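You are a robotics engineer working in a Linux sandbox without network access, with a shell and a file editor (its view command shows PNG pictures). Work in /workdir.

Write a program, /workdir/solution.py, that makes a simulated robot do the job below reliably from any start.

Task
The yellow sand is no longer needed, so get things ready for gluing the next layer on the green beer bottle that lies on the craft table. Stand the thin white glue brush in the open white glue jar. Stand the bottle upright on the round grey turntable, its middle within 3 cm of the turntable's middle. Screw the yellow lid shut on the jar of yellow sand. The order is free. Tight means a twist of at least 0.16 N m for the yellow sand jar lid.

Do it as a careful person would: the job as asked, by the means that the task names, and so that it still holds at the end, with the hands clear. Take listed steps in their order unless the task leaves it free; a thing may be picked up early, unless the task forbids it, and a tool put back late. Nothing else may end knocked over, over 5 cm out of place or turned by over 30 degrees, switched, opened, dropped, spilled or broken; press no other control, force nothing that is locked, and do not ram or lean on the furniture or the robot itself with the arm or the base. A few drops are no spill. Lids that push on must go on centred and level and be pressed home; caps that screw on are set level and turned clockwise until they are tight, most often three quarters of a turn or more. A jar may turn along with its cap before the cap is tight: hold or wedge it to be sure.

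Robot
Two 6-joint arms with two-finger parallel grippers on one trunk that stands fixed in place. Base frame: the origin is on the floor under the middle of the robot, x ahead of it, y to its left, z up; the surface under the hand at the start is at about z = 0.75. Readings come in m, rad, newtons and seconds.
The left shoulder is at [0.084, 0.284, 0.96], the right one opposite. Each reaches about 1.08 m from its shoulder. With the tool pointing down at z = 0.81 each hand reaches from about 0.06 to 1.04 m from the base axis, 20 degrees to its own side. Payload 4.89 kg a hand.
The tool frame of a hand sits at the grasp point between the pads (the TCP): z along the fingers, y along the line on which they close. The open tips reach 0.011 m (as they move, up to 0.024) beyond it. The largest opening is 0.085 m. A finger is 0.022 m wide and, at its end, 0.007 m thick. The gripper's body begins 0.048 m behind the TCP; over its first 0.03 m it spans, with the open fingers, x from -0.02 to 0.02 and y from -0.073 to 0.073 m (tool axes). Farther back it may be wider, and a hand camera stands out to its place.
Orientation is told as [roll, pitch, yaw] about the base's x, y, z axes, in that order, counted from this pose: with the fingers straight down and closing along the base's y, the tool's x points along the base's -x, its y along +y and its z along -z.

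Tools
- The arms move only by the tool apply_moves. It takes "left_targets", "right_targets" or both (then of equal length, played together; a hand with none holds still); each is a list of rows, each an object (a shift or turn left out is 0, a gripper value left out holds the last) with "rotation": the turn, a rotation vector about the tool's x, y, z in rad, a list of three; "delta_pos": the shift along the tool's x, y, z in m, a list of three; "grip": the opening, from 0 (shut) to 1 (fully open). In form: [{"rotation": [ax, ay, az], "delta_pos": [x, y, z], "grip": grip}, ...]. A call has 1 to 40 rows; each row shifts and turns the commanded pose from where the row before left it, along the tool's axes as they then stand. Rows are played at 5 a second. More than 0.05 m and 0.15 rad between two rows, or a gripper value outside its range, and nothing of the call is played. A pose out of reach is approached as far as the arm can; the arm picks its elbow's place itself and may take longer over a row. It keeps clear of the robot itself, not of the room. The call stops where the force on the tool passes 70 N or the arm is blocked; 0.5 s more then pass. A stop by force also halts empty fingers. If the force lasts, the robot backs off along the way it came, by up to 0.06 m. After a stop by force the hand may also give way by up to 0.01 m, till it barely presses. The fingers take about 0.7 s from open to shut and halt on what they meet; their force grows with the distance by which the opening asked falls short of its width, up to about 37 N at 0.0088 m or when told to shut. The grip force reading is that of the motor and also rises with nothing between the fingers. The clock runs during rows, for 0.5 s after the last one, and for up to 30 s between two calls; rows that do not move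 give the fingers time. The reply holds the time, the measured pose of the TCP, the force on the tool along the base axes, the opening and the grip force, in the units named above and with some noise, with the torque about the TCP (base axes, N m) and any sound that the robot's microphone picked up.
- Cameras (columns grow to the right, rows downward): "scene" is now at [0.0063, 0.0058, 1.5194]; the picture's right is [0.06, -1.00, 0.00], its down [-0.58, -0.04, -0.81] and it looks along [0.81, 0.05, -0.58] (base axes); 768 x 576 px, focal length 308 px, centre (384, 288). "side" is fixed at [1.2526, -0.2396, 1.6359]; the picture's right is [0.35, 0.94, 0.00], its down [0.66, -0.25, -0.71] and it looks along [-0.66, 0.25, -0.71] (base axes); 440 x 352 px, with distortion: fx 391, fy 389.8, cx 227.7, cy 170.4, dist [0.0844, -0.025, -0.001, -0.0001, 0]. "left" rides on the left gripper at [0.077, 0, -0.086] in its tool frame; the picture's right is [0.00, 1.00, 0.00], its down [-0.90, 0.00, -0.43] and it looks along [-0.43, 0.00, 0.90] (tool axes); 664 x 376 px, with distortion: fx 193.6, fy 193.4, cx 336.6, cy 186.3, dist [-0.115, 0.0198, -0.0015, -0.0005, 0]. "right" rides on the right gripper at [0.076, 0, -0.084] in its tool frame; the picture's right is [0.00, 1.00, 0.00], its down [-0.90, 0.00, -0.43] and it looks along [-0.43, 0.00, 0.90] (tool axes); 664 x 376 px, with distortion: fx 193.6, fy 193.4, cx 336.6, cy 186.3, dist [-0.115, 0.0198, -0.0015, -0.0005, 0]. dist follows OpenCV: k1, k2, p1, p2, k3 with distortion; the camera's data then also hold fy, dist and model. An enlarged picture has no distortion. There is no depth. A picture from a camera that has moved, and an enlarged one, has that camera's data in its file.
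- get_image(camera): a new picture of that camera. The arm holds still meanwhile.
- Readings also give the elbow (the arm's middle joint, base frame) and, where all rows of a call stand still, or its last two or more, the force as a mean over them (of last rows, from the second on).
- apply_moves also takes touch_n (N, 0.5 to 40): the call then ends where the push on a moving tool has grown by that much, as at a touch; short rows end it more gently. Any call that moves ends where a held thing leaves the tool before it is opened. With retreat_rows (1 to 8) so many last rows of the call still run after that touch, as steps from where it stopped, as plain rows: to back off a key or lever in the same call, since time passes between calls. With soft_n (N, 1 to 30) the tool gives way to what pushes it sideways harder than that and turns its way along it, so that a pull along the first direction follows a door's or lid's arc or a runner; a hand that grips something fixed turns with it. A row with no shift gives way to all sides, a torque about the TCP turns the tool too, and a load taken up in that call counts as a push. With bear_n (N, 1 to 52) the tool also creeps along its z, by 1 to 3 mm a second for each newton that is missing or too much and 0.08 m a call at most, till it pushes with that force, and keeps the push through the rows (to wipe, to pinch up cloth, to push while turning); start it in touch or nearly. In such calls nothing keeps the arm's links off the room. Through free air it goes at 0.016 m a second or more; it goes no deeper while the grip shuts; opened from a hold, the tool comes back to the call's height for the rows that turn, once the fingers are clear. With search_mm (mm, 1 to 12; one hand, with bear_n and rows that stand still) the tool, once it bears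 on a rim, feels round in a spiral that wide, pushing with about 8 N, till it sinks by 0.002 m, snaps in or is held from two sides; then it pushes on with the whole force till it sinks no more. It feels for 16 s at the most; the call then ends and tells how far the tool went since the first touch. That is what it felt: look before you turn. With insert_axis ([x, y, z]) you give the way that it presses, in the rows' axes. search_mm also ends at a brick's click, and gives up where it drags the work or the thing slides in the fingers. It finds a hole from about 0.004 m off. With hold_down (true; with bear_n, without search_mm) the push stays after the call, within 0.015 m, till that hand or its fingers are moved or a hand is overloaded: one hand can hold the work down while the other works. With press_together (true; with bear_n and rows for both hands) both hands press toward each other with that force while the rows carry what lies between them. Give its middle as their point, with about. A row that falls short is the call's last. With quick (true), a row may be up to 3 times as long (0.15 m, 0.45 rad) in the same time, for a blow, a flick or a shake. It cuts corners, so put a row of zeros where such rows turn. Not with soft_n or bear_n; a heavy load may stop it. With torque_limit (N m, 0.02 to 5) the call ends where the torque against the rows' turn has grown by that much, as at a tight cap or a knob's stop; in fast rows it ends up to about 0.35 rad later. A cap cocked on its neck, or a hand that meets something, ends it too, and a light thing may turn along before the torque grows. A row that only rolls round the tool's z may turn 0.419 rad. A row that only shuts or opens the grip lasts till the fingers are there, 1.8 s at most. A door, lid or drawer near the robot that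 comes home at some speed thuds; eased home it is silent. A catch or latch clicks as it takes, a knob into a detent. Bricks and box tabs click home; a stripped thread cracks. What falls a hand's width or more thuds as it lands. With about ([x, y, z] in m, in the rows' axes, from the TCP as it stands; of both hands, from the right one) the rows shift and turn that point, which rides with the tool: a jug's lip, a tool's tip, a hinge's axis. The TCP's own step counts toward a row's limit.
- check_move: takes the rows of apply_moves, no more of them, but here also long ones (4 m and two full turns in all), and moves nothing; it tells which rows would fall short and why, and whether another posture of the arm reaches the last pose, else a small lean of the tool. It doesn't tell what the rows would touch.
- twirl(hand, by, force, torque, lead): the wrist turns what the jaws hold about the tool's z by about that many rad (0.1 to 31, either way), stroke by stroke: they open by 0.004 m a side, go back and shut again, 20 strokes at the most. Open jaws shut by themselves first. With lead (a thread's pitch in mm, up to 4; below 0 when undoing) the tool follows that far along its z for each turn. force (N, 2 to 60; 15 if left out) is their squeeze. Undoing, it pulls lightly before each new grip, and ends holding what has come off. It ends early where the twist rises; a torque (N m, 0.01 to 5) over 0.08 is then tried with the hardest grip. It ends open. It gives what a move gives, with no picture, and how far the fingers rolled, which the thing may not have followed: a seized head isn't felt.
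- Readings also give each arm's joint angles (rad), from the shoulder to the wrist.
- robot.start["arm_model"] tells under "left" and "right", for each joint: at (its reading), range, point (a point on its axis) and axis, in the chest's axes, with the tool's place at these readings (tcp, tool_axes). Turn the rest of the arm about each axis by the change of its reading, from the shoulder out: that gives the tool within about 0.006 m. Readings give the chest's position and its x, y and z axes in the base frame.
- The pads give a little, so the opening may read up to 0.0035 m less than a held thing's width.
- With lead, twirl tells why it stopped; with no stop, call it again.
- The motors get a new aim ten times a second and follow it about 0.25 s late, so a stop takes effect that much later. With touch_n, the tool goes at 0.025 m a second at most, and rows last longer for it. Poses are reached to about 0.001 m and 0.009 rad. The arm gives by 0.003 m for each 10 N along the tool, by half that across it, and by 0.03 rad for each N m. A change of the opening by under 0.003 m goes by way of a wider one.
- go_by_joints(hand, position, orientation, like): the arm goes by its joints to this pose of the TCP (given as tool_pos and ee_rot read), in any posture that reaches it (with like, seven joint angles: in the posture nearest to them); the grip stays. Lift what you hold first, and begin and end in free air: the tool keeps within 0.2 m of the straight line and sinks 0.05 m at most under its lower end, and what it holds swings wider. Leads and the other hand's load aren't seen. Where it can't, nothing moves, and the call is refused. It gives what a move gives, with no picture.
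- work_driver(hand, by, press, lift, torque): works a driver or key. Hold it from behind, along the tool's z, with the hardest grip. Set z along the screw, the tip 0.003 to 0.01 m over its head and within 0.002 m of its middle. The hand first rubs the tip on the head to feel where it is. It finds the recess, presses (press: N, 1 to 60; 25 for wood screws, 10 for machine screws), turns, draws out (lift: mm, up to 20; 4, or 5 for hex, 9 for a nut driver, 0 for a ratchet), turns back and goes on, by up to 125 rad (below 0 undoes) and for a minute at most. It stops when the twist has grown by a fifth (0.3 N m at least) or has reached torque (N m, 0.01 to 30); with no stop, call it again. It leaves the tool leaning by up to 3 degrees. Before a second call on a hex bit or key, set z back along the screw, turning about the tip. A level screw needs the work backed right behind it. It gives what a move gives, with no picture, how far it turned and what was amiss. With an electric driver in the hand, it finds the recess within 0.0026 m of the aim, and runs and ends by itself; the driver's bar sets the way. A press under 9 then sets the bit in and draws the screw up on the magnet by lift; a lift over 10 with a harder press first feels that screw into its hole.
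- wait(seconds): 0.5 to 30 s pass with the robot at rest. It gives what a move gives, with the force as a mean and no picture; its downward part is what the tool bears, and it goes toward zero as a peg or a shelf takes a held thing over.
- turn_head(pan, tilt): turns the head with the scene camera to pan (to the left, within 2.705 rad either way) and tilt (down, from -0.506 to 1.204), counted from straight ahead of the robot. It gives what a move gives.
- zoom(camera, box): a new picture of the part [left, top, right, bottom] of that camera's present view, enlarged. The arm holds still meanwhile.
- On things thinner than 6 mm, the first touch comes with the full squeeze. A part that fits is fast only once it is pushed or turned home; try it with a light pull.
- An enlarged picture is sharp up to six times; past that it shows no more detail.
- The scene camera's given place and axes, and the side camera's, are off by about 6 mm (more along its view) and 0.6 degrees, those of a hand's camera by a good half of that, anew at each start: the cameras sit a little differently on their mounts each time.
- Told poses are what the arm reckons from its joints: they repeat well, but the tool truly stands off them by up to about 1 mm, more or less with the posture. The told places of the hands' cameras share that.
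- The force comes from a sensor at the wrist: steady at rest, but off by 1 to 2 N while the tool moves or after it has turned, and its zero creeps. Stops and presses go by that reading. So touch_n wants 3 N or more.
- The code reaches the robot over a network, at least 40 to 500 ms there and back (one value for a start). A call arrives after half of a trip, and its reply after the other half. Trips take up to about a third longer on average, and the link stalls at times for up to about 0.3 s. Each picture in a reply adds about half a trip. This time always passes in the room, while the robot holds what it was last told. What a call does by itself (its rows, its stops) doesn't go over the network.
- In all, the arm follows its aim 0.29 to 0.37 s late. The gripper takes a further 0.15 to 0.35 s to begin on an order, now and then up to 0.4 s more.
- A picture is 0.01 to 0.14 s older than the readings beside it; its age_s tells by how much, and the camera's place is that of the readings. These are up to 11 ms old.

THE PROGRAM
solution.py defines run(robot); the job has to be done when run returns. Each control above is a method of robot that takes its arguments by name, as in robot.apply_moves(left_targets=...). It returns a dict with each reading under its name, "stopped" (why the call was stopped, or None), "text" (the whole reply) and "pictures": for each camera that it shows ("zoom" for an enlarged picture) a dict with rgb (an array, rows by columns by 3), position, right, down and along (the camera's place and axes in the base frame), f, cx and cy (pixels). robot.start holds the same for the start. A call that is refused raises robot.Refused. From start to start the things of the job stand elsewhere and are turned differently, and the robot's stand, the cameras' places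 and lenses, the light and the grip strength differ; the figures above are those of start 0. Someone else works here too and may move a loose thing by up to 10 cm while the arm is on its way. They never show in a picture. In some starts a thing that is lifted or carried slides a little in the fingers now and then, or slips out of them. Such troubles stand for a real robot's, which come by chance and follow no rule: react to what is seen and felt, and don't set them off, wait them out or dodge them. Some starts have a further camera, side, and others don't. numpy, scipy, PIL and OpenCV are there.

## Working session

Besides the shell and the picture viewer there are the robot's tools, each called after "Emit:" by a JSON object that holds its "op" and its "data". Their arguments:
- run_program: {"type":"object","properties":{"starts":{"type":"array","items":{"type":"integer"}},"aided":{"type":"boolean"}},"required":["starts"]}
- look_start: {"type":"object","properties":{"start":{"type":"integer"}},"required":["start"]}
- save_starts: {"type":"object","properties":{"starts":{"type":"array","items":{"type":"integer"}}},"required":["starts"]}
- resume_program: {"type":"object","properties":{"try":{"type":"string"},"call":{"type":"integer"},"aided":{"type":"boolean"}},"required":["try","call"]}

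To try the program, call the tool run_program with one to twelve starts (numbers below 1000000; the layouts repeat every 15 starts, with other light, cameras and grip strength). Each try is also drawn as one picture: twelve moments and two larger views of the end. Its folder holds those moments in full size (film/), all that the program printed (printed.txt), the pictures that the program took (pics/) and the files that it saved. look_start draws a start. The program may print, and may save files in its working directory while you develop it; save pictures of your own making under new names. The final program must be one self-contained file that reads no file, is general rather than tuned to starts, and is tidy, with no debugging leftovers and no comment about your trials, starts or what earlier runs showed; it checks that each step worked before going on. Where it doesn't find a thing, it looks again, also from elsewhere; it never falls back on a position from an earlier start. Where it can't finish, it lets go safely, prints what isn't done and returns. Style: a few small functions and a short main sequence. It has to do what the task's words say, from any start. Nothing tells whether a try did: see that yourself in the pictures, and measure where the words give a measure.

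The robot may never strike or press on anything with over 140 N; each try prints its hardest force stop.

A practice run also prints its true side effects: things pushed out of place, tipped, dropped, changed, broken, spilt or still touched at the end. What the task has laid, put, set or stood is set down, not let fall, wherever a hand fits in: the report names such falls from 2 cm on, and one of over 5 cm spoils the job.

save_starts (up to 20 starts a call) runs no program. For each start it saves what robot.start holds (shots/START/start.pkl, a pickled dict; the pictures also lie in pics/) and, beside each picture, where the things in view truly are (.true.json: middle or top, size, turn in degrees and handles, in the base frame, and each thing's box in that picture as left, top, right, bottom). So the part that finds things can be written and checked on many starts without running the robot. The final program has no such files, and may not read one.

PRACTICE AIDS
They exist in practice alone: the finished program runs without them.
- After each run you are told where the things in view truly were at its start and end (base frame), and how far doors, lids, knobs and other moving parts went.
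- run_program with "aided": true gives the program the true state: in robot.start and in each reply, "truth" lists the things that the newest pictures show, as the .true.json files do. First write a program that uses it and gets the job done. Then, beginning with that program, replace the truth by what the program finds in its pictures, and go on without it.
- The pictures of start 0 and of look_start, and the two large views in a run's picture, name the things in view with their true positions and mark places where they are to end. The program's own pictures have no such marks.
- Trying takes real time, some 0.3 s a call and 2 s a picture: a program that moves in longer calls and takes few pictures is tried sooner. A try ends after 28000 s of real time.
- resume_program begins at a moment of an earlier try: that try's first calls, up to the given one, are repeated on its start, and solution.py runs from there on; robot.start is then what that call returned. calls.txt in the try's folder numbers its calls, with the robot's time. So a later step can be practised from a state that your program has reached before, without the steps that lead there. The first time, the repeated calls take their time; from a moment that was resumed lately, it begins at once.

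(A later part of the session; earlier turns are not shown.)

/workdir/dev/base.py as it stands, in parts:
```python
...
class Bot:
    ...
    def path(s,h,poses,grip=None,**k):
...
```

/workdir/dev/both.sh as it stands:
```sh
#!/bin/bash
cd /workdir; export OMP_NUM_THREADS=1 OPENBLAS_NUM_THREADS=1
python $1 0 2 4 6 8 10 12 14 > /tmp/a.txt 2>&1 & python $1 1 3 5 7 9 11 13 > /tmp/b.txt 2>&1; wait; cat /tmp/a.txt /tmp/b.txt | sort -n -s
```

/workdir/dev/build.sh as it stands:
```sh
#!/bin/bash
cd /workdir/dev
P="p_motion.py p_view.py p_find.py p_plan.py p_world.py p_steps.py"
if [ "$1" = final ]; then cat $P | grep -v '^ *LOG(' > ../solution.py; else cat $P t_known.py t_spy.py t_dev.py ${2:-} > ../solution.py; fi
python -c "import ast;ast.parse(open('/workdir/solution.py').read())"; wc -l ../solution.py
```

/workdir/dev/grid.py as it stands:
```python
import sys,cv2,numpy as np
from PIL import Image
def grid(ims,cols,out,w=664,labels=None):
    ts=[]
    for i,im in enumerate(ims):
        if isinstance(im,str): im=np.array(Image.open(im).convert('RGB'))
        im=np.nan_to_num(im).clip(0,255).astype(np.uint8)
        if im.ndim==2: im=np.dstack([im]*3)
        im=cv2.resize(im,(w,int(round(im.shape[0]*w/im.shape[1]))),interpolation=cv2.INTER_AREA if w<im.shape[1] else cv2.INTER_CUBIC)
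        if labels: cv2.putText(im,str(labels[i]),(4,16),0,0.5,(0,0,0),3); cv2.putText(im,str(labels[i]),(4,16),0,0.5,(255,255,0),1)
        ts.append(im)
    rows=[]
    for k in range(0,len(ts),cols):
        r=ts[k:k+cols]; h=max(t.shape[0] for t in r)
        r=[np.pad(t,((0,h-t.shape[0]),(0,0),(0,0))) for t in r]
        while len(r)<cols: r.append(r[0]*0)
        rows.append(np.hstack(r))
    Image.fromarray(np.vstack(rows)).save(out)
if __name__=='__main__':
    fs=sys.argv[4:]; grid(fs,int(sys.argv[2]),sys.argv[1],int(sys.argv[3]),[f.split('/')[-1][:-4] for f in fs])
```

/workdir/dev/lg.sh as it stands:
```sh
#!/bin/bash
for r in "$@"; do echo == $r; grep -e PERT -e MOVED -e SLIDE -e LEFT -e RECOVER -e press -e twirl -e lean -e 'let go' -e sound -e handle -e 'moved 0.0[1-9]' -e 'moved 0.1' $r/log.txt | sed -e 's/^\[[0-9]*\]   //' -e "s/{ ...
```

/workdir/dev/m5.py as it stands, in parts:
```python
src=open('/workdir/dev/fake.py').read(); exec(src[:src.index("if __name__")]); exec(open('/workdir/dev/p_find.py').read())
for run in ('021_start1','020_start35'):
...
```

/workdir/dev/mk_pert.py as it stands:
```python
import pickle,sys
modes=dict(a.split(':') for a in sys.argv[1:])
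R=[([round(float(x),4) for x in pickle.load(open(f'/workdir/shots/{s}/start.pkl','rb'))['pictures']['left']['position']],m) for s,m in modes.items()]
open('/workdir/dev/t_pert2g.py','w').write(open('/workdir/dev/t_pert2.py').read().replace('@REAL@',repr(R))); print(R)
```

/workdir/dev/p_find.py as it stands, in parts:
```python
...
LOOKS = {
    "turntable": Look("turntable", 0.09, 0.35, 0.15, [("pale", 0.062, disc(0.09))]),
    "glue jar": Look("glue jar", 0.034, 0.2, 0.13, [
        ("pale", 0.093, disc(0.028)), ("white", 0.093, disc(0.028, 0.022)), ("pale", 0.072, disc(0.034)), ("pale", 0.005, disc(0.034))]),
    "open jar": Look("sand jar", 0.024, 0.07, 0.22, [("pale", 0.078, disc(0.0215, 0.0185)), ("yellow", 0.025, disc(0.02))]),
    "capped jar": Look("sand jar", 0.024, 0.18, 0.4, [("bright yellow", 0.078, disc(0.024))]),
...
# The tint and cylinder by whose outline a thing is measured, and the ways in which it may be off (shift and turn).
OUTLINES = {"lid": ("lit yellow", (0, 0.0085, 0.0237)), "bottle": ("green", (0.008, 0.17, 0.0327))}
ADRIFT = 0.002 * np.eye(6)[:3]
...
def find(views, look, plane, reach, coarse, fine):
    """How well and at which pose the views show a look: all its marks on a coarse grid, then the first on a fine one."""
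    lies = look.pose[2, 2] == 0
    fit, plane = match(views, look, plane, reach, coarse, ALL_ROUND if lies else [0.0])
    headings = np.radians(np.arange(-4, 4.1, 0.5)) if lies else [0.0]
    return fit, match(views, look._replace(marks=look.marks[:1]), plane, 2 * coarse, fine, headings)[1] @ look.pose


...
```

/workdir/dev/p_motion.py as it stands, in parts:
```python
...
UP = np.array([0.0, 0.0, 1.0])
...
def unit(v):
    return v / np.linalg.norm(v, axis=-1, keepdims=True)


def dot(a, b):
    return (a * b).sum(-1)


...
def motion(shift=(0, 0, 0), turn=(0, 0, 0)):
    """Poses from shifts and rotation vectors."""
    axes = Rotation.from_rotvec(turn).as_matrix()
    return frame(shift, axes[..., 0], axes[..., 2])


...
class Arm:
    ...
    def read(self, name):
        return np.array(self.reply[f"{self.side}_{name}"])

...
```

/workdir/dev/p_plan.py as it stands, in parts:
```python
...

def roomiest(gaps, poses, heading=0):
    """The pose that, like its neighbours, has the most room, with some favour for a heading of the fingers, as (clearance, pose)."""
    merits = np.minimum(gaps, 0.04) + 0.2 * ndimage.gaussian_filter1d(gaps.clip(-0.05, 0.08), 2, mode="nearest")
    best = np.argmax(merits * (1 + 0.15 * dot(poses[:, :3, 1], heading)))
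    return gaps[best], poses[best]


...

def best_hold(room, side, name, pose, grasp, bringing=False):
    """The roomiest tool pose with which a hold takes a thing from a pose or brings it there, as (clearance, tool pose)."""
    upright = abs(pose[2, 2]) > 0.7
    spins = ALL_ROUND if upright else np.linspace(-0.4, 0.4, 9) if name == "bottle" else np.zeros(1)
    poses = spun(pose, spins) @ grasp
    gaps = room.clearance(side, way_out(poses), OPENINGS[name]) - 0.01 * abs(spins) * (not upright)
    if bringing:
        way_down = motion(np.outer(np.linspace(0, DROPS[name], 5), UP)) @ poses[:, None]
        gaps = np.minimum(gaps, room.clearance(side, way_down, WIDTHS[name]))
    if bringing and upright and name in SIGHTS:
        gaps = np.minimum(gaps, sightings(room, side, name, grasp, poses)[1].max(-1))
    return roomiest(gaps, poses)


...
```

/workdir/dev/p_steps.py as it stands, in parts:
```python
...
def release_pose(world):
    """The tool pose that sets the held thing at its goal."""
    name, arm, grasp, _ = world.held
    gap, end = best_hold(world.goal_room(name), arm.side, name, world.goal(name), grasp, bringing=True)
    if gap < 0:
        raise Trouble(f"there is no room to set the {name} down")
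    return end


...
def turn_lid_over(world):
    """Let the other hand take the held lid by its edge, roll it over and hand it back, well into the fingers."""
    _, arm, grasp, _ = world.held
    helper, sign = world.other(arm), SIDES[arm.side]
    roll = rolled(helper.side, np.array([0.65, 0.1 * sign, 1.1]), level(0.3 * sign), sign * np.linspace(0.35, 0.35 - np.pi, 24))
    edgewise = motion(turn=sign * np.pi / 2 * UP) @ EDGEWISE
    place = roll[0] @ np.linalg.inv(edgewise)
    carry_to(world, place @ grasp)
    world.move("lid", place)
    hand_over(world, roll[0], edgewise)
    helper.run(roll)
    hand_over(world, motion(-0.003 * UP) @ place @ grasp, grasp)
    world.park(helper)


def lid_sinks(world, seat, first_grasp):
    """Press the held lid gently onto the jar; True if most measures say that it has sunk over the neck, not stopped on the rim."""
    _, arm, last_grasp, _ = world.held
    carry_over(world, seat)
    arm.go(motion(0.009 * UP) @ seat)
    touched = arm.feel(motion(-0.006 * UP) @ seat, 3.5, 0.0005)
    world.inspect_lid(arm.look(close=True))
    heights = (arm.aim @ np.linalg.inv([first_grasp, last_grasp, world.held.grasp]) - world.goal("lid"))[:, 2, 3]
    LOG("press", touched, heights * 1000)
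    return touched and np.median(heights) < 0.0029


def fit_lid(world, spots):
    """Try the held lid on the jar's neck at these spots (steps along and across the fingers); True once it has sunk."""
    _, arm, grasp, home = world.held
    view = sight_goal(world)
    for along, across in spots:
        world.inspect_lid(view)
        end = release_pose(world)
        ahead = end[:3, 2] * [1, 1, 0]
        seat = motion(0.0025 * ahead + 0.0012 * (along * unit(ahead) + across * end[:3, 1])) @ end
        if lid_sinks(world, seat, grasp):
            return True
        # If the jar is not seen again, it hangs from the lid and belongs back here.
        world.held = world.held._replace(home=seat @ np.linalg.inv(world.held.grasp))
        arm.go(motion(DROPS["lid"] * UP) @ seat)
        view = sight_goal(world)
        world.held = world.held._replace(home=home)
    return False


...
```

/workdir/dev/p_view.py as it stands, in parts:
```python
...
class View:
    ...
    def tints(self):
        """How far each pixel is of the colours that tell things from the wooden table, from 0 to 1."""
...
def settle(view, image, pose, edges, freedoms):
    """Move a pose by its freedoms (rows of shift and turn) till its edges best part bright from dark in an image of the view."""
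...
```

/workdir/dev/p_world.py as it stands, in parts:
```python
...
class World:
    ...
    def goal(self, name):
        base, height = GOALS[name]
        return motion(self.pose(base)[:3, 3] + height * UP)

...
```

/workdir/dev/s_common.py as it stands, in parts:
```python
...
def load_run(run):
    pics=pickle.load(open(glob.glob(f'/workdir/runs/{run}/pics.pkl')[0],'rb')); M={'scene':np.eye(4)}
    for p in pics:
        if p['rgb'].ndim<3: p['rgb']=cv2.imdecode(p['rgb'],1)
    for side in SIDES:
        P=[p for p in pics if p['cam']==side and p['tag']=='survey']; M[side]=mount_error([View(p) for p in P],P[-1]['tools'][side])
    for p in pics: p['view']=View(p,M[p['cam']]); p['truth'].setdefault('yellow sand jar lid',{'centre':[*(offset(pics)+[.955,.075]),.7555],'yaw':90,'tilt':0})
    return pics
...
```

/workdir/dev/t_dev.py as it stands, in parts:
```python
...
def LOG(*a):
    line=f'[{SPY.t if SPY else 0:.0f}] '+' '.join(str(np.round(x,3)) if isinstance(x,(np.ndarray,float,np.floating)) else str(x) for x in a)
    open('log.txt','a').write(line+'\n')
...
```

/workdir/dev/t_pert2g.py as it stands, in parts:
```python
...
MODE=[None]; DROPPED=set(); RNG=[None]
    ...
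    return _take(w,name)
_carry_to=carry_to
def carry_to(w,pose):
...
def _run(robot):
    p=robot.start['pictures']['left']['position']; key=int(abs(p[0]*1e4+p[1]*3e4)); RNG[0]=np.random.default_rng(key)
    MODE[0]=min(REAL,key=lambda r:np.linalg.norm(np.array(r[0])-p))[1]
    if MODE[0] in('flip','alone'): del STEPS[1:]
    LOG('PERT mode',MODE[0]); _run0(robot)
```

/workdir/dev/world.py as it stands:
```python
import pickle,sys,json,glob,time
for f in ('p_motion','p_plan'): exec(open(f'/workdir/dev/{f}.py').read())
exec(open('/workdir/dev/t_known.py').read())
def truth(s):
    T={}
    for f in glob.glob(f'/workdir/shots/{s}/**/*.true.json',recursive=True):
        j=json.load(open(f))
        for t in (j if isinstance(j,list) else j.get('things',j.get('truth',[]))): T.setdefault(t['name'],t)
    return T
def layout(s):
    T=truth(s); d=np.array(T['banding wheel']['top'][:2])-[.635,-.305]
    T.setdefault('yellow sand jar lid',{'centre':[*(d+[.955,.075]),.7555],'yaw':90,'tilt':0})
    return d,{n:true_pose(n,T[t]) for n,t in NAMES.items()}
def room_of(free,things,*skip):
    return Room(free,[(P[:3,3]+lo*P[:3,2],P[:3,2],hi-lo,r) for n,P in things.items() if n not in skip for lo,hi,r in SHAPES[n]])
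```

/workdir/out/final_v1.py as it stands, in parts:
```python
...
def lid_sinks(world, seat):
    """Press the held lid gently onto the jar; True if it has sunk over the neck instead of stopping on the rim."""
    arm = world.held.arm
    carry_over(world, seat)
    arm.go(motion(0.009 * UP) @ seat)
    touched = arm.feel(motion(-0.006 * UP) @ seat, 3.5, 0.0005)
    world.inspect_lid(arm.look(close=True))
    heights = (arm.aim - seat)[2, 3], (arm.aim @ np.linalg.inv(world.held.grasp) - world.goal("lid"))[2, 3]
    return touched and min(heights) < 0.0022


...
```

```bash
cd /workdir; python - <<'E'
def sub(f,a,b):
    s=open(f).read(); assert s.count(a)==1,(f,a,s.count(a)); open(f,'w').write(s.replace(a,b))
sub('dev/p_plan.py','def best_hold(room, side, name, pose, grasp, bringing=False):','def best_hold(room, side, name, pose, grasp, bringing=False, closing=0):')
sub('dev/p_plan.py','    return roomiest(gaps, poses)\n','    return roomiest(gaps, poses, closing)\n')
sub('dev/p_plan.py','def roomiest(gaps, poses, heading=0):','def roomiest(gaps, poses, closing=0):')
sub('dev/p_plan.py','with some favour for a heading of the fingers, as','with some favour for one closing line, as')
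sub('dev/p_plan.py','dot(poses[:, :3, 1], heading)','dot(poses[:, :3, 1], closing)')
sub('dev/p_steps.py','world.goal(name), grasp, bringing=True)','world.goal(name), grasp, bringing=True, closing=arm.aim[:3, 1])')
E
dev/both.sh dev/fake.py; awk 'length>140{print FILENAME":"FNR": "length}' dev/p_*.py
```

```text
0 lid l1 13/56 az48 | san l0 48/44 az54 | bot r0 15/43 az18 | bru l0 26/59 az102  carry_to<carry_over:10
1 lid l2 57/46 az-54 | san r0 34/31 az54 | bot r2 58/49 az30 | bru l0 26/64 az102  carry_to<carry_over:11 carry_to<carry_over:9
2 lid l1 40/64 az-96 | san l0 59/59 az-102 | bot r0 70/42 az24 | bru l0 33/39 az108  carry_to<carry_over:10
3 lid l1 57/31 az102 | san l0 26/24 az96 | bot r0 60/43 az18 | bru l0 26/60 az96  carry_to<carry_over:10 carry_to<carry_over:8
4 lid l0 39/43 az-114 | san l0 34/29 az-114 | bot r0 17/27 az-0 | bru l0 30/59 az96  carry_to<carry_over:10 carry_to<carry_over:11 carry_to<carry_over:9
5 lid l1 58/41 az-108 | san l0 38/33 az-96 | bot r0 16/43 az18 | bru l0 26/61 az96  carry_to<carry_over:10 carry_to<carry_over:11
6 lid l1 55/36 az-66 | san l0 39/36 az108 | bot r0 60/43 az18 | bru l0 26/59 az96  carry_to<carry_over:10
7 lid l2 58/44 az-36 | san r1 58/58 az42 | bot r2 58/43 az30 | bru l0 33/39 az108  carry_to<carry_over:11 carry_to<carry_over:9
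8 lid l2 41/40 az-42 | san r1 35/35 az72 | bot r0 70/42 az24 | bru l0 33/39 az108  carry_to<carry_over:11
9 lid l2 57/26 az24 | san l0 17/15 az138 | bot r0 55/40 az12 | bru l2 22/50 az96  carry_to<carry_over:11 carry_to<carry_over:5
10 lid l0 30/30 az-60 | san l0 20/19 az-162 | bot r2 58/49 az30 | bru l0 26/59 az96  carry_to<carry_over:10 carry_to<carry_over:9
11 lid l3 26/76 az-78 | san l0 68/68 az-84 | bot r0 63/42 az24 | bru l0 33/39 az108  carry_to<carry_over:11
12 lid r0 40/35 az102 | san l0 32/29 az102 | bot r2 22/47 az24 | bru l2 7/55 az96  carry_to<carry_over:10 carry_to<carry_over:9
13 lid l1 19/38 az54 | san r0 37/37 az60 | bot r0 70/42 az24 | bru l0 33/39 az108  carry_to<carry_over:10
14 lid l1 12/42 az48 | san l0 41/41 az48 | bot r0 63/42 az24 | bru l0 33/39 az108  carry_to<carry_over:10
```

```bash
cd /workdir; python - <<'E'
s=open('dev/t_pert2.py').read()
s=s.replace("_carry_to=carry_to","""_sinks=lid_sinks; NP=[0]
def lid_sinks(w,seat,g):
    NP[0]+=1
    if MODE[0]=='miss' and NP[0]<=3: LOG('PERT miss'); return _sinks(w,motion(0.003*seat[:3,1])@seat,g)
    r=_sinks(w,seat,g)
    if MODE[0]=='neg' and r and 'neg' not in DROPPED: DROPPED.add('neg'); LOG('PERT neg'); return False
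    return r
_carry_to=carry_to""").replace("in('flip','alone')","in('flip','alone','miss','neg')")
open('dev/t_pert2.py','w').write(s)
E
python dev/mk_pert.py 94:miss 96:neg 91:flip 100:miss; dev/build.sh dev t_pert2g.py
```

```text
[([0.4626, 0.3566, 1.1816], 'miss'), ([0.4285, 0.2423, 1.2275], 'neg'), ([0.4176, 0.2639, 1.1816], 'flip'), ([0.5547, 0.4574, 1.186], 'miss')]
1192 ../solution.py
```

Emit:
{"op": "run_program", "data": {"starts": [94,96,91,100], "aided": true}}

```text
start 94: the program ran to its end; ended at 558 s after 274 calls; force stops 0; side effects: none; picture: runs/042_start94/film.png
truly, at the start (base frame, m): glue brush middle [0.643, 0.381, 0.754], turned -110.0 degrees; glue jar middle [0.528, 0.353, 0.797], turned 90.0 degrees; beer bottle middle [0.564, 0.19, 0.787], turned -148.0 degrees; banding wheel top [0.585, -0.355, 0.812], turned 90.0 degrees; yellow sand jar middle [0.774, 0.086, 0.789], turned 179.0 degrees; small spray bottle trigger middle [0.54, -0.23, 0.93], turned to -0.0 degrees (shut 0.0, open 20.0); small spray bottle middle [0.51, -0.235, 0.862], turned -170.0 degrees; red sand jar lid middle [0.508, -0.14, 0.826], turned 87.0 degrees; paint bottle cap middle [0.489, 0.456, 0.862], turned 110.0 degrees; paint bottle cap middle [0.5, 0.437, 0.85], turned 60.0 degrees; pink paint tube cap middle [0.515, 0.422, 0.845], turned 37.0 degrees; white paint tube cap middle [0.525, 0.458, 0.846], turned 108.0 degrees; purple paint tube cap middle [0.465, 0.436, 0.845], turned -67.0 degrees; blue sand jar lid middle [0.5, -0.045, 0.826], turned 78.0 degrees; red sand jar middle [0.508, -0.14, 0.789], turned 87.0 degrees; pink paint tube middle [0.512, 0.426, 0.8], turned 37.0 degrees
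truly, at the end (base frame, m): glue brush middle [0.643, 0.381, 0.754], turned -110.0 degrees; glue jar middle [0.528, 0.353, 0.797], turned 90.0 degrees; beer bottle middle [0.564, 0.19, 0.787], turned -148.0 degrees; banding wheel top [0.585, -0.355, 0.812], turned 90.0 degrees; yellow sand jar middle [0.776, 0.085, 0.789], turned 177.0 degrees; tubes drawer middle [0.541, -0.681, 0.867], slid to 0.0 (shut 0.0, open 0.095); spares drawer middle [0.541, -0.579, 0.867], slid to 0.0 (shut 0.0, open 0.095); mini drawer chest middle [0.535, -0.63, 0.835], turned 90.0 degrees; paint bottle cap middle [0.489, 0.456, 0.862], turned 110.0 degrees; white paint tube cap middle [0.525, 0.458, 0.846], turned 108.0 degrees; paint bottle cap middle [0.5, 0.437, 0.85], turned 60.0 degrees; corks drawer middle [0.541, -0.681, 0.785], slid to 0.0 (shut 0.0, open 0.095); sticks drawer middle [0.541, -0.579, 0.785], slid to 0.0 (shut 0.0, open 0.095); purple paint tube cap middle [0.465, 0.436, 0.845], turned -67.0 degrees; pink paint tube cap middle [0.515, 0.422, 0.845], turned 37.0 degrees; glue stick middle [0.495, -0.485, 0.798], turned 90.0 degrees
truly, parts that move: small spray bottle trigger turns from 0 (shut) to 20 (open) degrees: -0 at the start, -0 to -0 on the way, -0 at the end; banding wheel plate turns from 0 (shut) to 360 (open) degrees: -0 at the start, -0 to -0 on the way, -0 at the end; tubes drawer slides from 0 (shut) to 95 (open) mm: 0 at the start, 0 to 0 on the way, 0 at the end; spares drawer slides from 0 (shut) to 95 (open) mm: 0 at the start, 0 to 0 on the way, 0 at the end; corks drawer slides from 0 (shut) to 95 (open) mm: 0 at the start, 0 to 0 on the way, 0 at the end; sticks drawer slides from 0 (shut) to 95 (open) mm: 0 at the start, 0 to 0 on the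 way, 0 at the end; dial turns from 0 (shut) to 355 (open) degrees: 0 at the start, 0 to 0 on the way, 0 at the end
Trouble: the sand jar is not in the right hand
The job is done.

start 96: the program ran to its end; ended at 415 s after 224 calls; force stops 0; side effects: none; picture: runs/042_start96/film.png
truly, at the start (base frame, m): glue brush middle [0.693, 0.381, 0.754], turned -110.0 degrees; glue jar middle [0.578, 0.353, 0.797], turned 90.0 degrees; beer bottle middle [0.614, 0.19, 0.787], turned -148.0 degrees; banding wheel top [0.635, -0.355, 0.812], turned 90.0 degrees; yellow sand jar middle [0.774, 0.048, 0.789], turned -100.0 degrees; small spray bottle trigger middle [0.59, -0.23, 0.93], turned to -0.0 degrees (shut 0.0, open 20.0); red sand jar lid middle [0.558, -0.14, 0.826], turned 87.0 degrees; small spray bottle middle [0.56, -0.235, 0.862], turned -170.0 degrees; blue sand jar lid middle [0.55, -0.045, 0.826], turned 78.0 degrees; red sand jar middle [0.558, -0.14, 0.789], turned 87.0 degrees; blue sand jar middle [0.55, -0.045, 0.789], turned 78.0 degrees; paint bottle cap middle [0.55, 0.437, 0.85], turned 60.0 degrees; pink paint tube cap middle [0.565, 0.422, 0.845], turned 37.0 degrees; paint bottle cap middle [0.539, 0.456, 0.862], turned 110.0 degrees; purple paint tube cap middle [0.515, 0.436, 0.845], turned -67.0 degrees; funnel middle [0.677, -0.126, 0.791], turned -70.0 degrees
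truly, at the end (base frame, m): glue brush middle [0.693, 0.381, 0.754], turned -110.0 degrees; glue jar middle [0.578, 0.353, 0.797], turned 90.0 degrees; beer bottle middle [0.614, 0.19, 0.787], turned -148.0 degrees; banding wheel top [0.635, -0.355, 0.812], turned 90.0 degrees; yellow sand jar middle [0.774, 0.046, 0.789], turned -100.0 degrees; spares drawer middle [0.591, -0.579, 0.867], slid to 0.0 (shut 0.0, open 0.095); mini drawer chest middle [0.585, -0.63, 0.835], turned 90.0 degrees; paint bottle cap middle [0.539, 0.456, 0.862], turned 110.0 degrees; white paint tube cap middle [0.575, 0.458, 0.846], turned 108.0 degrees; paint bottle cap middle [0.55, 0.437, 0.85], turned 60.0 degrees; purple paint tube cap middle [0.515, 0.436, 0.845], turned -67.0 degrees; pink paint tube cap middle [0.565, 0.422, 0.845], turned 37.0 degrees; sticks drawer middle [0.591, -0.579, 0.785], slid to 0.0 (shut 0.0, open 0.095); glue stick middle [0.545, -0.485, 0.798], turned 90.0 degrees; paint bottle middle [0.539, 0.456, 0.81], turned 110.0 degrees; white paint tube middle [0.57, 0.457, 0.801], turned 108.0 degrees
truly, parts that move: small spray bottle trigger turns from 0 (shut) to 20 (open) degrees: -0 at the start, -0 to -0 on the way, -0 at the end; banding wheel plate turns from 0 (shut) to 360 (open) degrees: -0 at the start, -0 to -0 on the way, -0 at the end; spares drawer slides from 0 (shut) to 95 (open) mm: 0 at the start, 0 to 0 on the way, 0 at the end; sticks drawer slides from 0 (shut) to 95 (open) mm: 0 at the start, 0 to 0 on the way, 0 at the end; tubes drawer slides from 0 (shut) to 95 (open) mm: 0 at the start, 0 to 0 on the way, 0 at the end; corks drawer slides from 0 (shut) to 95 (open) mm: 0 at the start, 0 to 0 on the way, 0 at the end; dial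 turns from 0 (shut) to 355 (open) degrees: 0 at the start, 0 to 0 on the way, 0 at the end
Trouble: the sand jar is no longer where it was
The job is done.

start 91: the program ran to its end; ended at 627 s after 298 calls; force stops 0; side effects: none; picture: runs/042_start91/film.png
truly, at the start (base frame, m): glue brush middle [0.643, 0.381, 0.754], turned -110.0 degrees; glue jar middle [0.528, 0.353, 0.797], turned 90.0 degrees; beer bottle middle [0.564, 0.19, 0.787], turned -148.0 degrees; banding wheel top [0.585, -0.355, 0.812], turned 90.0 degrees; yellow sand jar middle [0.913, -0.067, 0.789], turned 44.0 degrees; small spray bottle trigger middle [0.54, -0.23, 0.93], turned to -0.0 degrees (shut 0.0, open 20.0); pink paint tube cap middle [0.515, 0.422, 0.845], turned 37.0 degrees; paint bottle cap middle [0.5, 0.437, 0.85], turned 60.0 degrees; paint bottle cap middle [0.489, 0.456, 0.862], turned 110.0 degrees; purple paint tube cap middle [0.465, 0.436, 0.845], turned -67.0 degrees; red sand jar lid middle [0.508, -0.14, 0.826], turned 87.0 degrees; white paint tube cap middle [0.525, 0.458, 0.846], turned 108.0 degrees; small spray bottle middle [0.51, -0.235, 0.862], turned -170.0 degrees; blue sand jar lid middle [0.5, -0.045, 0.826], turned 78.0 degrees; pink paint tube middle [0.512, 0.426, 0.8], turned 37.0 degrees; purple paint tube middle [0.471, 0.439, 0.801], turned -67.0 degrees
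truly, at the end (base frame, m): glue brush middle [0.643, 0.381, 0.754], turned -110.0 degrees; glue jar middle [0.528, 0.353, 0.797], turned 90.0 degrees; beer bottle middle [0.564, 0.19, 0.787], turned -148.0 degrees; banding wheel top [0.585, -0.355, 0.812], turned 90.0 degrees; yellow sand jar middle [0.912, -0.069, 0.789], turned 49.0 degrees; spares drawer middle [0.541, -0.579, 0.867], slid to 0.0 (shut 0.0, open 0.095); mini drawer chest middle [0.535, -0.63, 0.835], turned 90.0 degrees; paint bottle cap middle [0.489, 0.456, 0.862], turned 110.0 degrees; white paint tube cap middle [0.525, 0.458, 0.846], turned 108.0 degrees; paint bottle cap middle [0.5, 0.437, 0.85], turned 60.0 degrees; purple paint tube cap middle [0.465, 0.436, 0.845], turned -67.0 degrees; sticks drawer middle [0.541, -0.579, 0.785], slid to 0.0 (shut 0.0, open 0.095); pink paint tube cap middle [0.515, 0.422, 0.845], turned 37.0 degrees; glue stick middle [0.495, -0.485, 0.798], turned 90.0 degrees; white paint tube middle [0.52, 0.457, 0.801], turned 108.0 degrees; paint bottle middle [0.489, 0.456, 0.81], turned 110.0 degrees
truly, parts that move: small spray bottle trigger turns from 0 (shut) to 20 (open) degrees: -0 at the start, -0 to -0 on the way, -0 at the end; banding wheel plate turns from 0 (shut) to 360 (open) degrees: -0 at the start, -0 to -0 on the way, -0 at the end; spares drawer slides from 0 (shut) to 95 (open) mm: 0 at the start, 0 to 0 on the way, 0 at the end; sticks drawer slides from 0 (shut) to 95 (open) mm: 0 at the start, 0 to 0 on the way, 0 at the end; tubes drawer slides from 0 (shut) to 95 (open) mm: 0 at the start, 0 to 0 on the way, 0 at the end; corks drawer slides from 0 (shut) to 95 (open) mm: 0 at the start, 0 to 0 on the way, 0 at the end; dial turns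 from 0 (shut) to 355 (open) degrees: 0 at the start, 0 to 0 on the way, 0 at the end
Trouble: flipped for a test
The job is done.

start 100: the program ran to its end; ended at 468 s after 217 calls; force stops 0; side effects: none; picture: runs/042_start100/film.png
truly, at the start (base frame, m): glue brush middle [0.643, 0.381, 0.754], turned -110.0 degrees; glue jar middle [0.528, 0.353, 0.797], turned 90.0 degrees; beer bottle middle [0.564, 0.19, 0.787], turned -148.0 degrees; banding wheel top [0.585, -0.355, 0.812], turned 90.0 degrees; yellow sand jar middle [0.815, 0.1, 0.789], turned -138.0 degrees; white paint tube cap middle [0.525, 0.458, 0.846], turned 108.0 degrees; paint bottle cap middle [0.489, 0.456, 0.862], turned 110.0 degrees; small spray bottle trigger middle [0.54, -0.23, 0.93], turned to -0.0 degrees (shut 0.0, open 20.0); paint bottle cap middle [0.5, 0.437, 0.85], turned 60.0 degrees; pink paint tube cap middle [0.515, 0.422, 0.845], turned 37.0 degrees; purple paint tube cap middle [0.465, 0.436, 0.845], turned -67.0 degrees; white paint tube middle [0.52, 0.457, 0.801], turned 108.0 degrees; pink paint tube middle [0.512, 0.426, 0.8], turned 37.0 degrees; paint bottle middle [0.489, 0.456, 0.81], turned 110.0 degrees; blue sand jar lid middle [0.5, -0.045, 0.826], turned 78.0 degrees; paint bottle middle [0.5, 0.437, 0.804], turned 60.0 degrees
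truly, at the end (base frame, m): glue brush middle [0.643, 0.381, 0.754], turned -110.0 degrees; glue jar middle [0.528, 0.353, 0.797], turned 90.0 degrees; beer bottle middle [0.564, 0.19, 0.787], turned -148.0 degrees; banding wheel top [0.585, -0.355, 0.812], turned 90.0 degrees; yellow sand jar middle [0.814, 0.099, 0.789], turned -139.0 degrees; tubes drawer middle [0.541, -0.681, 0.867], slid to 0.0 (shut 0.0, open 0.095); spares drawer middle [0.541, -0.579, 0.867], slid to 0.0 (shut 0.0, open 0.095); mini drawer chest middle [0.535, -0.63, 0.835], turned 90.0 degrees; paint bottle cap middle [0.489, 0.456, 0.862], turned 110.0 degrees; white paint tube cap middle [0.525, 0.458, 0.846], turned 108.0 degrees; paint bottle cap middle [0.5, 0.437, 0.85], turned 60.0 degrees; corks drawer middle [0.541, -0.681, 0.785], slid to 0.0 (shut 0.0, open 0.095); purple paint tube cap middle [0.465, 0.436, 0.845], turned -67.0 degrees; sticks drawer middle [0.541, -0.579, 0.785], slid to 0.0 (shut 0.0, open 0.095); pink paint tube cap middle [0.515, 0.422, 0.845], turned 37.0 degrees; glue stick middle [0.495, -0.485, 0.798], turned 90.0 degrees
truly, parts that move: small spray bottle trigger turns from 0 (shut) to 20 (open) degrees: -0 at the start, -0 to -0 on the way, -0 at the end; tubes drawer slides from 0 (shut) to 95 (open) mm: 0 at the start, 0 to 0 on the way, 0 at the end; spares drawer slides from 0 (shut) to 95 (open) mm: 0 at the start, 0 to 0 on the way, 0 at the end; corks drawer slides from 0 (shut) to 95 (open) mm: 0 at the start, 0 to 0 on the way, 0 at the end; sticks drawer slides from 0 (shut) to 95 (open) mm: 0 at the start, 0 to 0 on the way, 0 at the end; dial turns from 0 (shut) to 355 (open) degrees: 0 at the start, 0 to 0 on the way, 0 at the end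; banding wheel plate turns from 0 (shut) to 360 (open) degrees: -0 at the start, -0 to -0 on the way, -0 at the end
The job is done.
```

```bash
cd /workdir; dev/lg.sh runs/042_start94 runs/042_start96 runs/042_start91 runs/042_start100 | grep -v twirl
```

```text
== runs/042_start94
[0] PERT mode miss
[107] PERT miss
[117] press True [4.61 2.731 3.251]
[123] PERT miss
[133] press True [4.617 2.014 2.134]
[133] let go lid [ 0.8 1.6 -3.4]a0.1t0 foot z 0.825
[178] RECOVER the sand jar is not in the right hand ['run', 'shut_jar', 'screw_lid', 'hand_over', 'close_on', 'check_hold']
[214] let go lid [ 0. -0.6 -3.6]a0.3t11 foot z 0.769
[216] LEFT HAND yellow sand jar lid [0.904 0.026 0.778] -> [0.902 0.03 0.755] yaw -65.0 tilt 0 tools [[0.91, 0.02, 0.77], [0.52, -0.66, 1.2]]
[320] PERT miss
[330] press True [5.117 2.095 3.215]
[346] press True [4.814 2.373 5.014]
[363] press True [ 0.114 -1.947 -0.827]
[363] let go lid [ 0.8 1.7 -1.3]a0.1t0 foot z 0.822
[430] SLIDE yellow sand jar lid by [ 1.9 1. -0.3] at [0.619 0.101 1.136] tilt 1
[490] let go sand jar [-0.2 1. 1.6]a0.1t1 foot z 0.752
== runs/042_start96
[0] PERT mode neg
[118] press True [ 0.997 -1.102 -0.021]
[118] PERT neg
[120] MOVED yellow sand jar [0.774 0.048 0.789] -> [0.774 0.047 0.83 ] yaw -100.0 tilt 0 tools [[0.77, 0.05, 0.89], [0.52, -0.66, 1.2]]
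[124] MOVED yellow sand jar [0.774 0.047 0.83 ] -> [0.774 0.11 0.829] yaw -100.0 tilt 0 tools [[0.77, 0.11, 0.89], [0.52, -0.66, 1.2]]
[124] RECOVER the sand jar is no longer where it was ['run', 'shut_jar', 'put_lid_on', 'put_lid_on', 'fit_lid', 'sight_goal', 'inspect', 'find_near']
[125] MOVED yellow sand jar [0.774 0.11 0.829] -> [0.774 0.109 0.849] yaw -100.0 tilt 0 tools [[0.77, 0.11, 0.91], [0.52, -0.66, 1.2]]
[128] MOVED yellow sand jar [0.774 0.109 0.849] -> [0.774 0.047 0.83 ] yaw -100.0 tilt 0 tools [[0.77, 0.05, 0.89], [0.52, -0.66, 1.2]]
[132] MOVED yellow sand jar [0.774 0.047 0.83 ] -> [0.774 0.047 0.789] yaw -100.0 tilt 0 tools [[0.77, 0.05, 0.85], [0.52, -0.66, 1.2]]
[132] let go lid [ 0. 0.1 -0.4]a0.1t0 foot z 0.823
[292] SLIDE yellow sand jar lid by [ 3. -0. 0.4] at [0.621 0.101 1.135] tilt 0
[346] let go sand jar [ 0.6 -2.2 1.5]a0.1t1 foot z 0.752
== runs/042_start91
[0] PERT mode flip
[97] PERT flip
[149] RECOVER flipped for a test ['run', 'shut_jar', 'put_lid_on']
[161] let go lid [-0. -1.1 -1.6]a0.1t180 foot z 0.749
[323] press True [2.721 5.619 5.74 ]
[338] press True [2.696 4.839 5.958]
[354] press True [2.917 4.595 4.915]
[369] let go lid [-0.7 -1.2 0.1]a0.0t0 foot z 0.751
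[401] press True [0.11 0.73 1.25]
[401] let go lid [ 0. -0.5 0.8]a0.0t0 foot z 0.824
[512] SLIDE yellow sand jar lid by [ 3. -0.7 -0.5] at [ 0.622 -0.102 1.135] tilt 0
[561] let go sand jar [-0. -1.3 1.2]a0.4t0 foot z 0.751
== runs/042_start100
[0] PERT mode miss
[123] PERT miss
[128] SLIDE yellow sand jar lid by [-2.1 0.7 0.7] at [0.811 0.099 0.84 ] tilt 0
[132] press True [6.814 2.512 5.613]
[138] PERT miss
[148] press True [6.817 2.501 5.701]
[153] PERT miss
[163] press True [6.517 2.333 7.192]
[193] let go lid [-0.3 -2.3 2. ]a0.3t0 foot z 0.753
[238] press True [7.014 2.311 5.892]
[254] press True [7.114 2.033 5.834]
[271] press True [ 2.514 -2.561 0.66 ]
[271] let go lid [-1.9 -1.1 0.2]a0.2t0 foot z 0.824
[337] SLIDE yellow sand jar lid by [ 2.1 0.1 -0.7] at [0.621 0.1 1.135] tilt 1
[398] let go sand jar [-0.6 -1.2 1.3]a0.3t0 foot z 0.751
```

```bash
cd /workdir; cat > dev/s44.py <<'E'
exec(open('/workdir/dev/s_common.py').read())
import os
S=[]
for run in sorted(glob.glob('/workdir/runs/04[12]_start*')+glob.glob('/workdir/runs/039_start*')+glob.glob('/workdir/runs/03[04]_start*')+glob.glob('/workdir/runs/027_start*')):
    pics=load_run(os.path.basename(run)); n={'press':0,'sight':0}
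    for i,p in enumerate(pics):
        if p['tag']!='close' or p['cam']=='scene' or 'dist' in p and np.any(p['dist']): continue
        l=p['truth']['yellow sand jar lid']; c=np.array(l['centre']); j=np.array(p['truth']['yellow sand jar']['centre']); tool=p['tools'][p['cam']]
        if np.linalg.norm(tool[:3,3]-c)<0.04 and p['widths'][p['cam']]<0.05 and l['tilt']<4 and c[2]>0.81 and j[2]<0.8:
            v=p['view']; kind='press' if np.linalg.norm((j-c)[:2])<0.01 and c[2]<0.845 else 'sight'; n[kind]+=1
            if n[kind]>2: continue
            J=motion(j-0.039*UP); ej=None
            if kind=='sight':
                f,Q=find([v],LOOKS['open jar'],J,0.02,0.002,0.0004); ej=(Q-J)[:3,3]
                if f<0.3 or np.linalg.norm((j-c)[:2])>0.07: continue
            v.__dict__.pop('tints',None); v.rgb=v.rgb.astype(np.uint8)
            S.append((run[-11:]+f':{i}',kind,v,motion(c-0.0055*UP),tool,ej))
pickle.dump(S,open('/tmp/lid4.pkl','wb')); print(len(S))
E
python dev/s44.py; cat > dev/s45.py <<'E'
exec(open('/workdir/dev/s_common.py').read())
S=pickle.load(open('/tmp/lid4.pkl','rb'))
for s in S: s[2].rgb=s[2].rgb.astype(np.float32); s[2].__dict__['tints']={k:s[2].tints[k] for k in('yellow','lit yellow')}
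C=[(t,c) for t in ('lit yellow',) for c in [(0,.0085,.0237),(.002,.0085,.0237),(.004,.0085,.0237),(.002,.0105,.0237),(.004,.0105,.0237),(.006,.0105,.0237),(.003,.0095,.0235),(.001,.0095,.0235),(.003,.011,.0235)]]+[('yellow',(0,.0085,.0237))]
for t,cyl in C[int(sys.argv[1])::2]:
    R=[]
    for a,kind,v,P,tool,ej in S:
        f,Q=settle(v,v.tints[t],P,partial(cylinder_edges,*cyl),ADRIFT); e=(Q-P)[:3,3]; ah=unit(tool[:3,2]*[1,1,0]); d=e-(ej if ej is not None else 0)
        R.append([np.degrees(np.arcsin(-tool[2,2])),kind=='sight',d@ah*1000,d@tool[:3,1]*1000,e[2]*1000])
    R=np.array(R); out=[]
    for lo,hi in ((40,57),(57,66),(66,75),(75,90)):
        m=(R[:,0]>lo)&(R[:,0]<=hi); s=m&(R[:,1]==1); p=m&(R[:,1]==0)
        out.append(f'[{s.sum()}] al{R[s,2].mean():+.1f}±{R[s,2].std():.1f} zs{R[s,4].mean():+.1f}±{R[s,4].std():.1f} zp{R[p,4].mean():+.1f}±{R[p,4].std():.1f}')
    print(t[:3],np.array(cyl)*1000,*out,f'ac{R[R[:,1]==1,3].mean():+.1f}±{R[R[:,1]==1,3].std():.1f}',flush=True)
E
export OMP_NUM_THREADS=1; time (python dev/s45.py 0 > /tmp/a.txt & python dev/s45.py 1 > /tmp/b.txt; wait); cat /tmp/a.txt /tmp/b.txt
```

```text
87
lit [ 0.   8.5 23.7] [5] al+2.0±0.4 zs-0.2±0.6 zp-0.5±0.5 [10] al+1.2±0.5 zs-0.6±0.9 zp-0.3±0.6 [14] al+0.4±0.4 zs-0.3±0.8 zp+0.5±0.8 [15] al-0.3±0.5 zs-1.4±1.4 zp-0.5±1.1 ac-0.2±0.4
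lit [ 4.   8.5 23.7] [5] al+2.0±0.3 zs-0.4±0.7 zp-0.7±0.4 [10] al+1.2±0.5 zs-0.6±0.9 zp-0.3±0.5 [14] al+0.9±0.4 zs+0.3±1.1 zp+0.8±0.8 [15] al+1.0±0.4 zs-0.1±1.1 zp+0.1±1.1 ac-0.2±0.4
lit [ 4.  10.5 23.7] [5] al+2.0±0.3 zs-2.3±0.6 zp-2.5±0.4 [10] al+1.2±0.5 zs-2.4±0.9 zp-2.3±0.6 [14] al+0.7±0.5 zs-1.9±1.0 zp-1.1±0.9 [15] al+0.3±0.5 zs-2.9±1.3 zp-1.8±0.9 ac-0.2±0.4
lit [ 3.   9.5 23.5] [5] al+2.0±0.3 zs-0.1±0.6 zp-0.5±0.5 [10] al+1.4±0.5 zs-0.5±0.9 zp-0.1±0.5 [14] al+1.0±0.4 zs+0.0±1.0 zp+0.6±0.9 [15] al+0.8±0.5 zs-1.0±1.2 zp+0.1±0.9 ac-0.2±0.4
lit [ 3.  11.  23.5] [5] al+2.0±0.4 zs-1.7±0.4 zp-1.9±0.5 [10] al+1.3±0.5 zs-1.9±0.9 zp-2.0±0.7 [14] al+0.9±0.5 zs-1.7±1.1 zp-0.8±0.9 [15] al+0.3±0.5 zs-2.9±1.3 zp-1.8±1.0 ac-0.2±0.4
lit [ 2.   8.5 23.7] [5] al+2.0±0.3 zs-0.3±0.6 zp-0.6±0.5 [10] al+1.2±0.5 zs-0.6±0.9 zp-0.3±0.6 [14] al+0.7±0.4 zs-0.0±0.8 zp+0.8±0.7 [15] al+0.3±0.5 zs-0.9±1.3 zp+0.1±0.9 ac-0.2±0.4
lit [ 2.  10.5 23.7] [5] al+2.0±0.4 zs-2.2±0.6 zp-2.4±0.5 [10] al+1.2±0.5 zs-2.4±0.9 zp-2.3±0.6 [14] al+0.5±0.5 zs-1.9±1.5 zp-1.3±1.0 [15] al-0.3±0.5 zs-3.4±1.4 zp-2.4±1.1 ac-0.2±0.4
lit [ 6.  10.5 23.7] [5] al+2.0±0.3 zs-2.4±0.7 zp-2.7±0.3 [10] al+1.2±0.5 zs-2.4±0.9 zp-2.3±0.5 [14] al+1.0±0.5 zs-1.5±1.4 zp-1.0±1.0 [15] al+1.1±0.4 zs-2.0±1.1 zp-1.7±1.1 ac-0.2±0.4
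lit [ 1.   9.5 23.5] [5] al+2.0±0.4 zs-0.1±0.6 zp-0.4±0.5 [10] al+1.3±0.5 zs-0.4±0.9 zp-0.2±0.5 [14] al+0.8±0.4 zs-0.2±1.0 zp+0.4±0.9 [15] al+0.2±0.5 zs-1.6±1.2 zp-0.4±1.1 ac-0.2±0.4
yel [ 0.   8.5 23.7] [5] al+2.0±0.4 zs-0.1±0.5 zp-0.1±0.6 [10] al+1.2±0.5 zs-0.0±0.9 zp-0.1±0.6 [14] al+0.5±0.4 zs-0.0±1.0 zp+0.8±0.8 [15] al-0.1±0.5 zs-1.1±1.2 zp+1.3±3.3 ac-0.2±0.5
real	0m27.952s
user	0m52.081s
sys	0m2.396s
```

```bash
cd /workdir; cat > dev/s46.py <<'E'
exec(open('/workdir/dev/s_common.py').read())
import os
R=[]
for run in sorted(glob.glob('/workdir/runs/04[12]_start*')+glob.glob('/workdir/runs/039_start*')+glob.glob('/workdir/runs/034_start*')):
    pics=load_run(os.path.basename(run))
    for i,p in enumerate(pics):
        if p['tag']!='close' or p['cam']=='scene' or 'dist' in p and np.any(p['dist']): continue
        c=np.array(p['truth']['yellow sand jar lid']['centre']); tool=p['tools'][p['cam']]; v=p['view']
        if c[2]>1.1 and tool[2,2]<-0.99:
            P=motion(c-0.0055*UP); r=[]
            for t,cyl in (('yellow',(0,.0085,.0237)),('lit yellow',(0,.0085,.0237)),('lit yellow',(.003,.0085,.0237))):
                f,Q=settle(v,v.tints[t],P,partial(cylinder_edges,*cyl),ADRIFT); r+=list((Q-P)[:3,3]@tool[:3,:3]*1000)
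            R.append(r)
R=np.array(R); print(len(R)); print(R.mean(0).round(1)); print(R.std(0).round(1)); print(abs(R).max(0).round(1))
E
python dev/s46.py
```

```text
20
[-0.9  0.4 -0.8 -1.1  0.3 -0.3 -0.2  0.3 -1.2]
[0.9 1.5 0.7 0.9 1.5 0.6 0.9 1.5 0.6]
[2.6 2.8 2.  2.8 2.7 1.4 1.8 2.7 2.1]
```

```bash
cd /workdir; python - <<'E'
def sub(f,a,b):
    s=open(f).read(); assert s.count(a)==1,(f,a,s.count(a)); open(f,'w').write(s.replace(a,b))
sub('dev/p_find.py','("lit yellow", (0, 0.0085, 0.0237))','("lit yellow", (0.003, 0.0085, 0.0237))')
sub('dev/p_steps.py','motion(0.0025 * ahead','motion(0.0028 * ahead')
sub('dev/p_steps.py','np.median(heights) < 0.0029','heights.mean() < 0.0023')
sub('dev/p_steps.py','True if most measures say that it has sunk over the neck, not stopped on the rim."""','True if it has sunk over the neck instead of stopping on the rim."""')
sub('dev/p_steps.py','motion(-0.003 * UP) @ place @ grasp','motion(-0.002 * UP) @ place @ grasp')
E
dev/build.sh final; cp solution.py out/final_v2.py; python -m pyflakes solution.py 2>&1 | head; grep -n "LOG" solution.py; awk 'length>140{print FNR": "length}' solution.py; sed -n '/^# -* the sand jar/,/^# -* the bottle and/p' solution.py
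```

```text
1050 ../solution.py
python3.13: No module named pyflakes
# ---------------------------------------------------------------- the sand jar

def turn_lid_over(world):
    """Let the other hand take the held lid by its edge, roll it over and hand it back, well into the fingers."""
    _, arm, grasp, _ = world.held
    helper, sign = world.other(arm), SIDES[arm.side]
    roll = rolled(helper.side, np.array([0.65, 0.1 * sign, 1.1]), level(0.3 * sign), sign * np.linspace(0.35, 0.35 - np.pi, 24))
    edgewise = motion(turn=sign * np.pi / 2 * UP) @ EDGEWISE
    place = roll[0] @ np.linalg.inv(edgewise)
    carry_to(world, place @ grasp)
    world.move("lid", place)
    hand_over(world, roll[0], edgewise)
    helper.run(roll)
    hand_over(world, motion(-0.002 * UP) @ place @ grasp, grasp)
    world.park(helper)


def lid_sinks(world, seat, first_grasp):
    """Press the held lid gently onto the jar; True if it has sunk over the neck instead of stopping on the rim."""
    _, arm, last_grasp, _ = world.held
    carry_over(world, seat)
    arm.go(motion(0.009 * UP) @ seat)
    touched = arm.feel(motion(-0.006 * UP) @ seat, 3.5, 0.0005)
    world.inspect_lid(arm.look(close=True))
    heights = (arm.aim @ np.linalg.inv([first_grasp, last_grasp, world.held.grasp]) - world.goal("lid"))[:, 2, 3]
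    return touched and heights.mean() < 0.0023


def fit_lid(world, spots):
    """Try the held lid on the jar's neck at these spots (steps along and across the fingers); True once it has sunk."""
    _, arm, grasp, home = world.held
    view = sight_goal(world)
    for along, across in spots:
        world.inspect_lid(view)
        end = release_pose(world)
        ahead = end[:3, 2] * [1, 1, 0]
        seat = motion(0.0028 * ahead + 0.0012 * (along * unit(ahead) + across * end[:3, 1])) @ end
        if lid_sinks(world, seat, grasp):
            return True
        # If the jar is not seen again, it hangs from the lid and belongs back here.
        world.held = world.held._replace(home=seat @ np.linalg.inv(world.held.grasp))
        arm.go(motion(DROPS["lid"] * UP) @ seat)
        view = sight_goal(world)
        world.held = world.held._replace(home=home)
    return False


def put_lid_on(world):
    """Set the lid on the jar. It may tilt in the fingers unseen, so it is laid down and taken anew after a few misses."""
    spots = sorted(product(range(-2, 3), (-1, 0, 1)), key=lambda spot: np.hypot(spot[0] - 0.1, 1.8 * spot[1]))
    for batch in (spots[:3], spots[:5], spots[5:10], spots[10:]):
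        take(world, "lid")
        if world.lid_upturned:
            turn_lid_over(world)
        if fit_lid(world, batch):
            let_go(world)
            del world.things["lid"]
            world.things["sand jar"] = Seen("capped jar", world.pose("sand jar"))
            return
        set_down(world, world.held.home @ world.held.grasp)
    raise Trouble("the lid does not go onto the jar")


def tighten(arm, room, lid, pose):
    """Turn a lid whose jar is held fast, from this tool pose, till it is tight."""
    arm.travel(room, way_out(pose, 0.03)[-1])
    arm.go(motion((measure(arm.look(close=True), "lid", [lid], ADRIFT) - lid)[:3, 3]) @ pose, touch_n=8)
    tight = any("rose to the torque" in arm.twirl(by=1.2, force=30, torque=0.22, lead=3.6) for _ in range(10))
    arm.grip(0.07)
    arm.go(way_out(arm.aim, 0.04)[-1])
    if not tight:
        raise Trouble("the lid has not come tight")


def note_lid_alone(world):
    """The lid is as wide as the jar and has stayed in the fingers without it: it is to go back on the table."""
    _, arm, grasp, home = world.held
    world.things |= {"sand jar": Seen("open jar", home), "lid": world.first_seen["lid"]}
    grasp = motion(-GOALS["lid"][1] * UP) @ grasp
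    back = best_hold(world.room("lid"), arm.side, "lid", world.pose("lid"), grasp)[1]
    world.held = Held("lid", arm, grasp, back @ np.linalg.inv(grasp))


def screw_lid(world):
    """Lift the jar clear of the clutter, where one hand can hold it while the other turns the lid, and put it back."""
    arm = take(world, "sand jar")
    helper, room, (_, _, grasp, home) = world.other(arm), world.room("sand jar"), world.held
    place = motion([0.62, 0.1 * SIDES[arm.side], 1.06])
    turning = rolled(arm.side, (place @ SCREWING)[:3, 3], -UP, np.linspace(-2.7, 2.7, 10))
    poses = spun(place, ALL_ROUND) @ STEADYING
    steady = roomiest(room.plus(arm_cylinders(arm.side, turning, 0.062)).clearance(helper.side, way_out(poses), 0.07), poses)[1]
    beside = room.plus(arm_cylinders(helper.side, way_out(steady)[::2], 0.07))
    offer = best_hold(beside, arm.side, "sand jar", place, grasp)[1]
    carry_to(world, offer)
    world.move("sand jar", place)
    try:
        hand_over(world, steady, STEADYING)
    except Trouble:
        if helper.opening < 0.04 and "lid" in world.first_seen:
            note_lid_alone(world)
        raise
    try:
        tighten(arm, beside, motion(GOALS["lid"][1] * UP) @ place, turning[0])
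    finally:
        hand_over(world, offer, grasp)
    world.park(helper)
    set_down(world, home @ grasp)


def shut_jar(world):
    if world.state("sand jar") == "open jar":
        put_lid_on(world)
    screw_lid(world)


def jar_is_shut(world):
    return world.state("sand jar") == "capped jar"


# ---------------------------------------------------------------- the bottle and the brush
```

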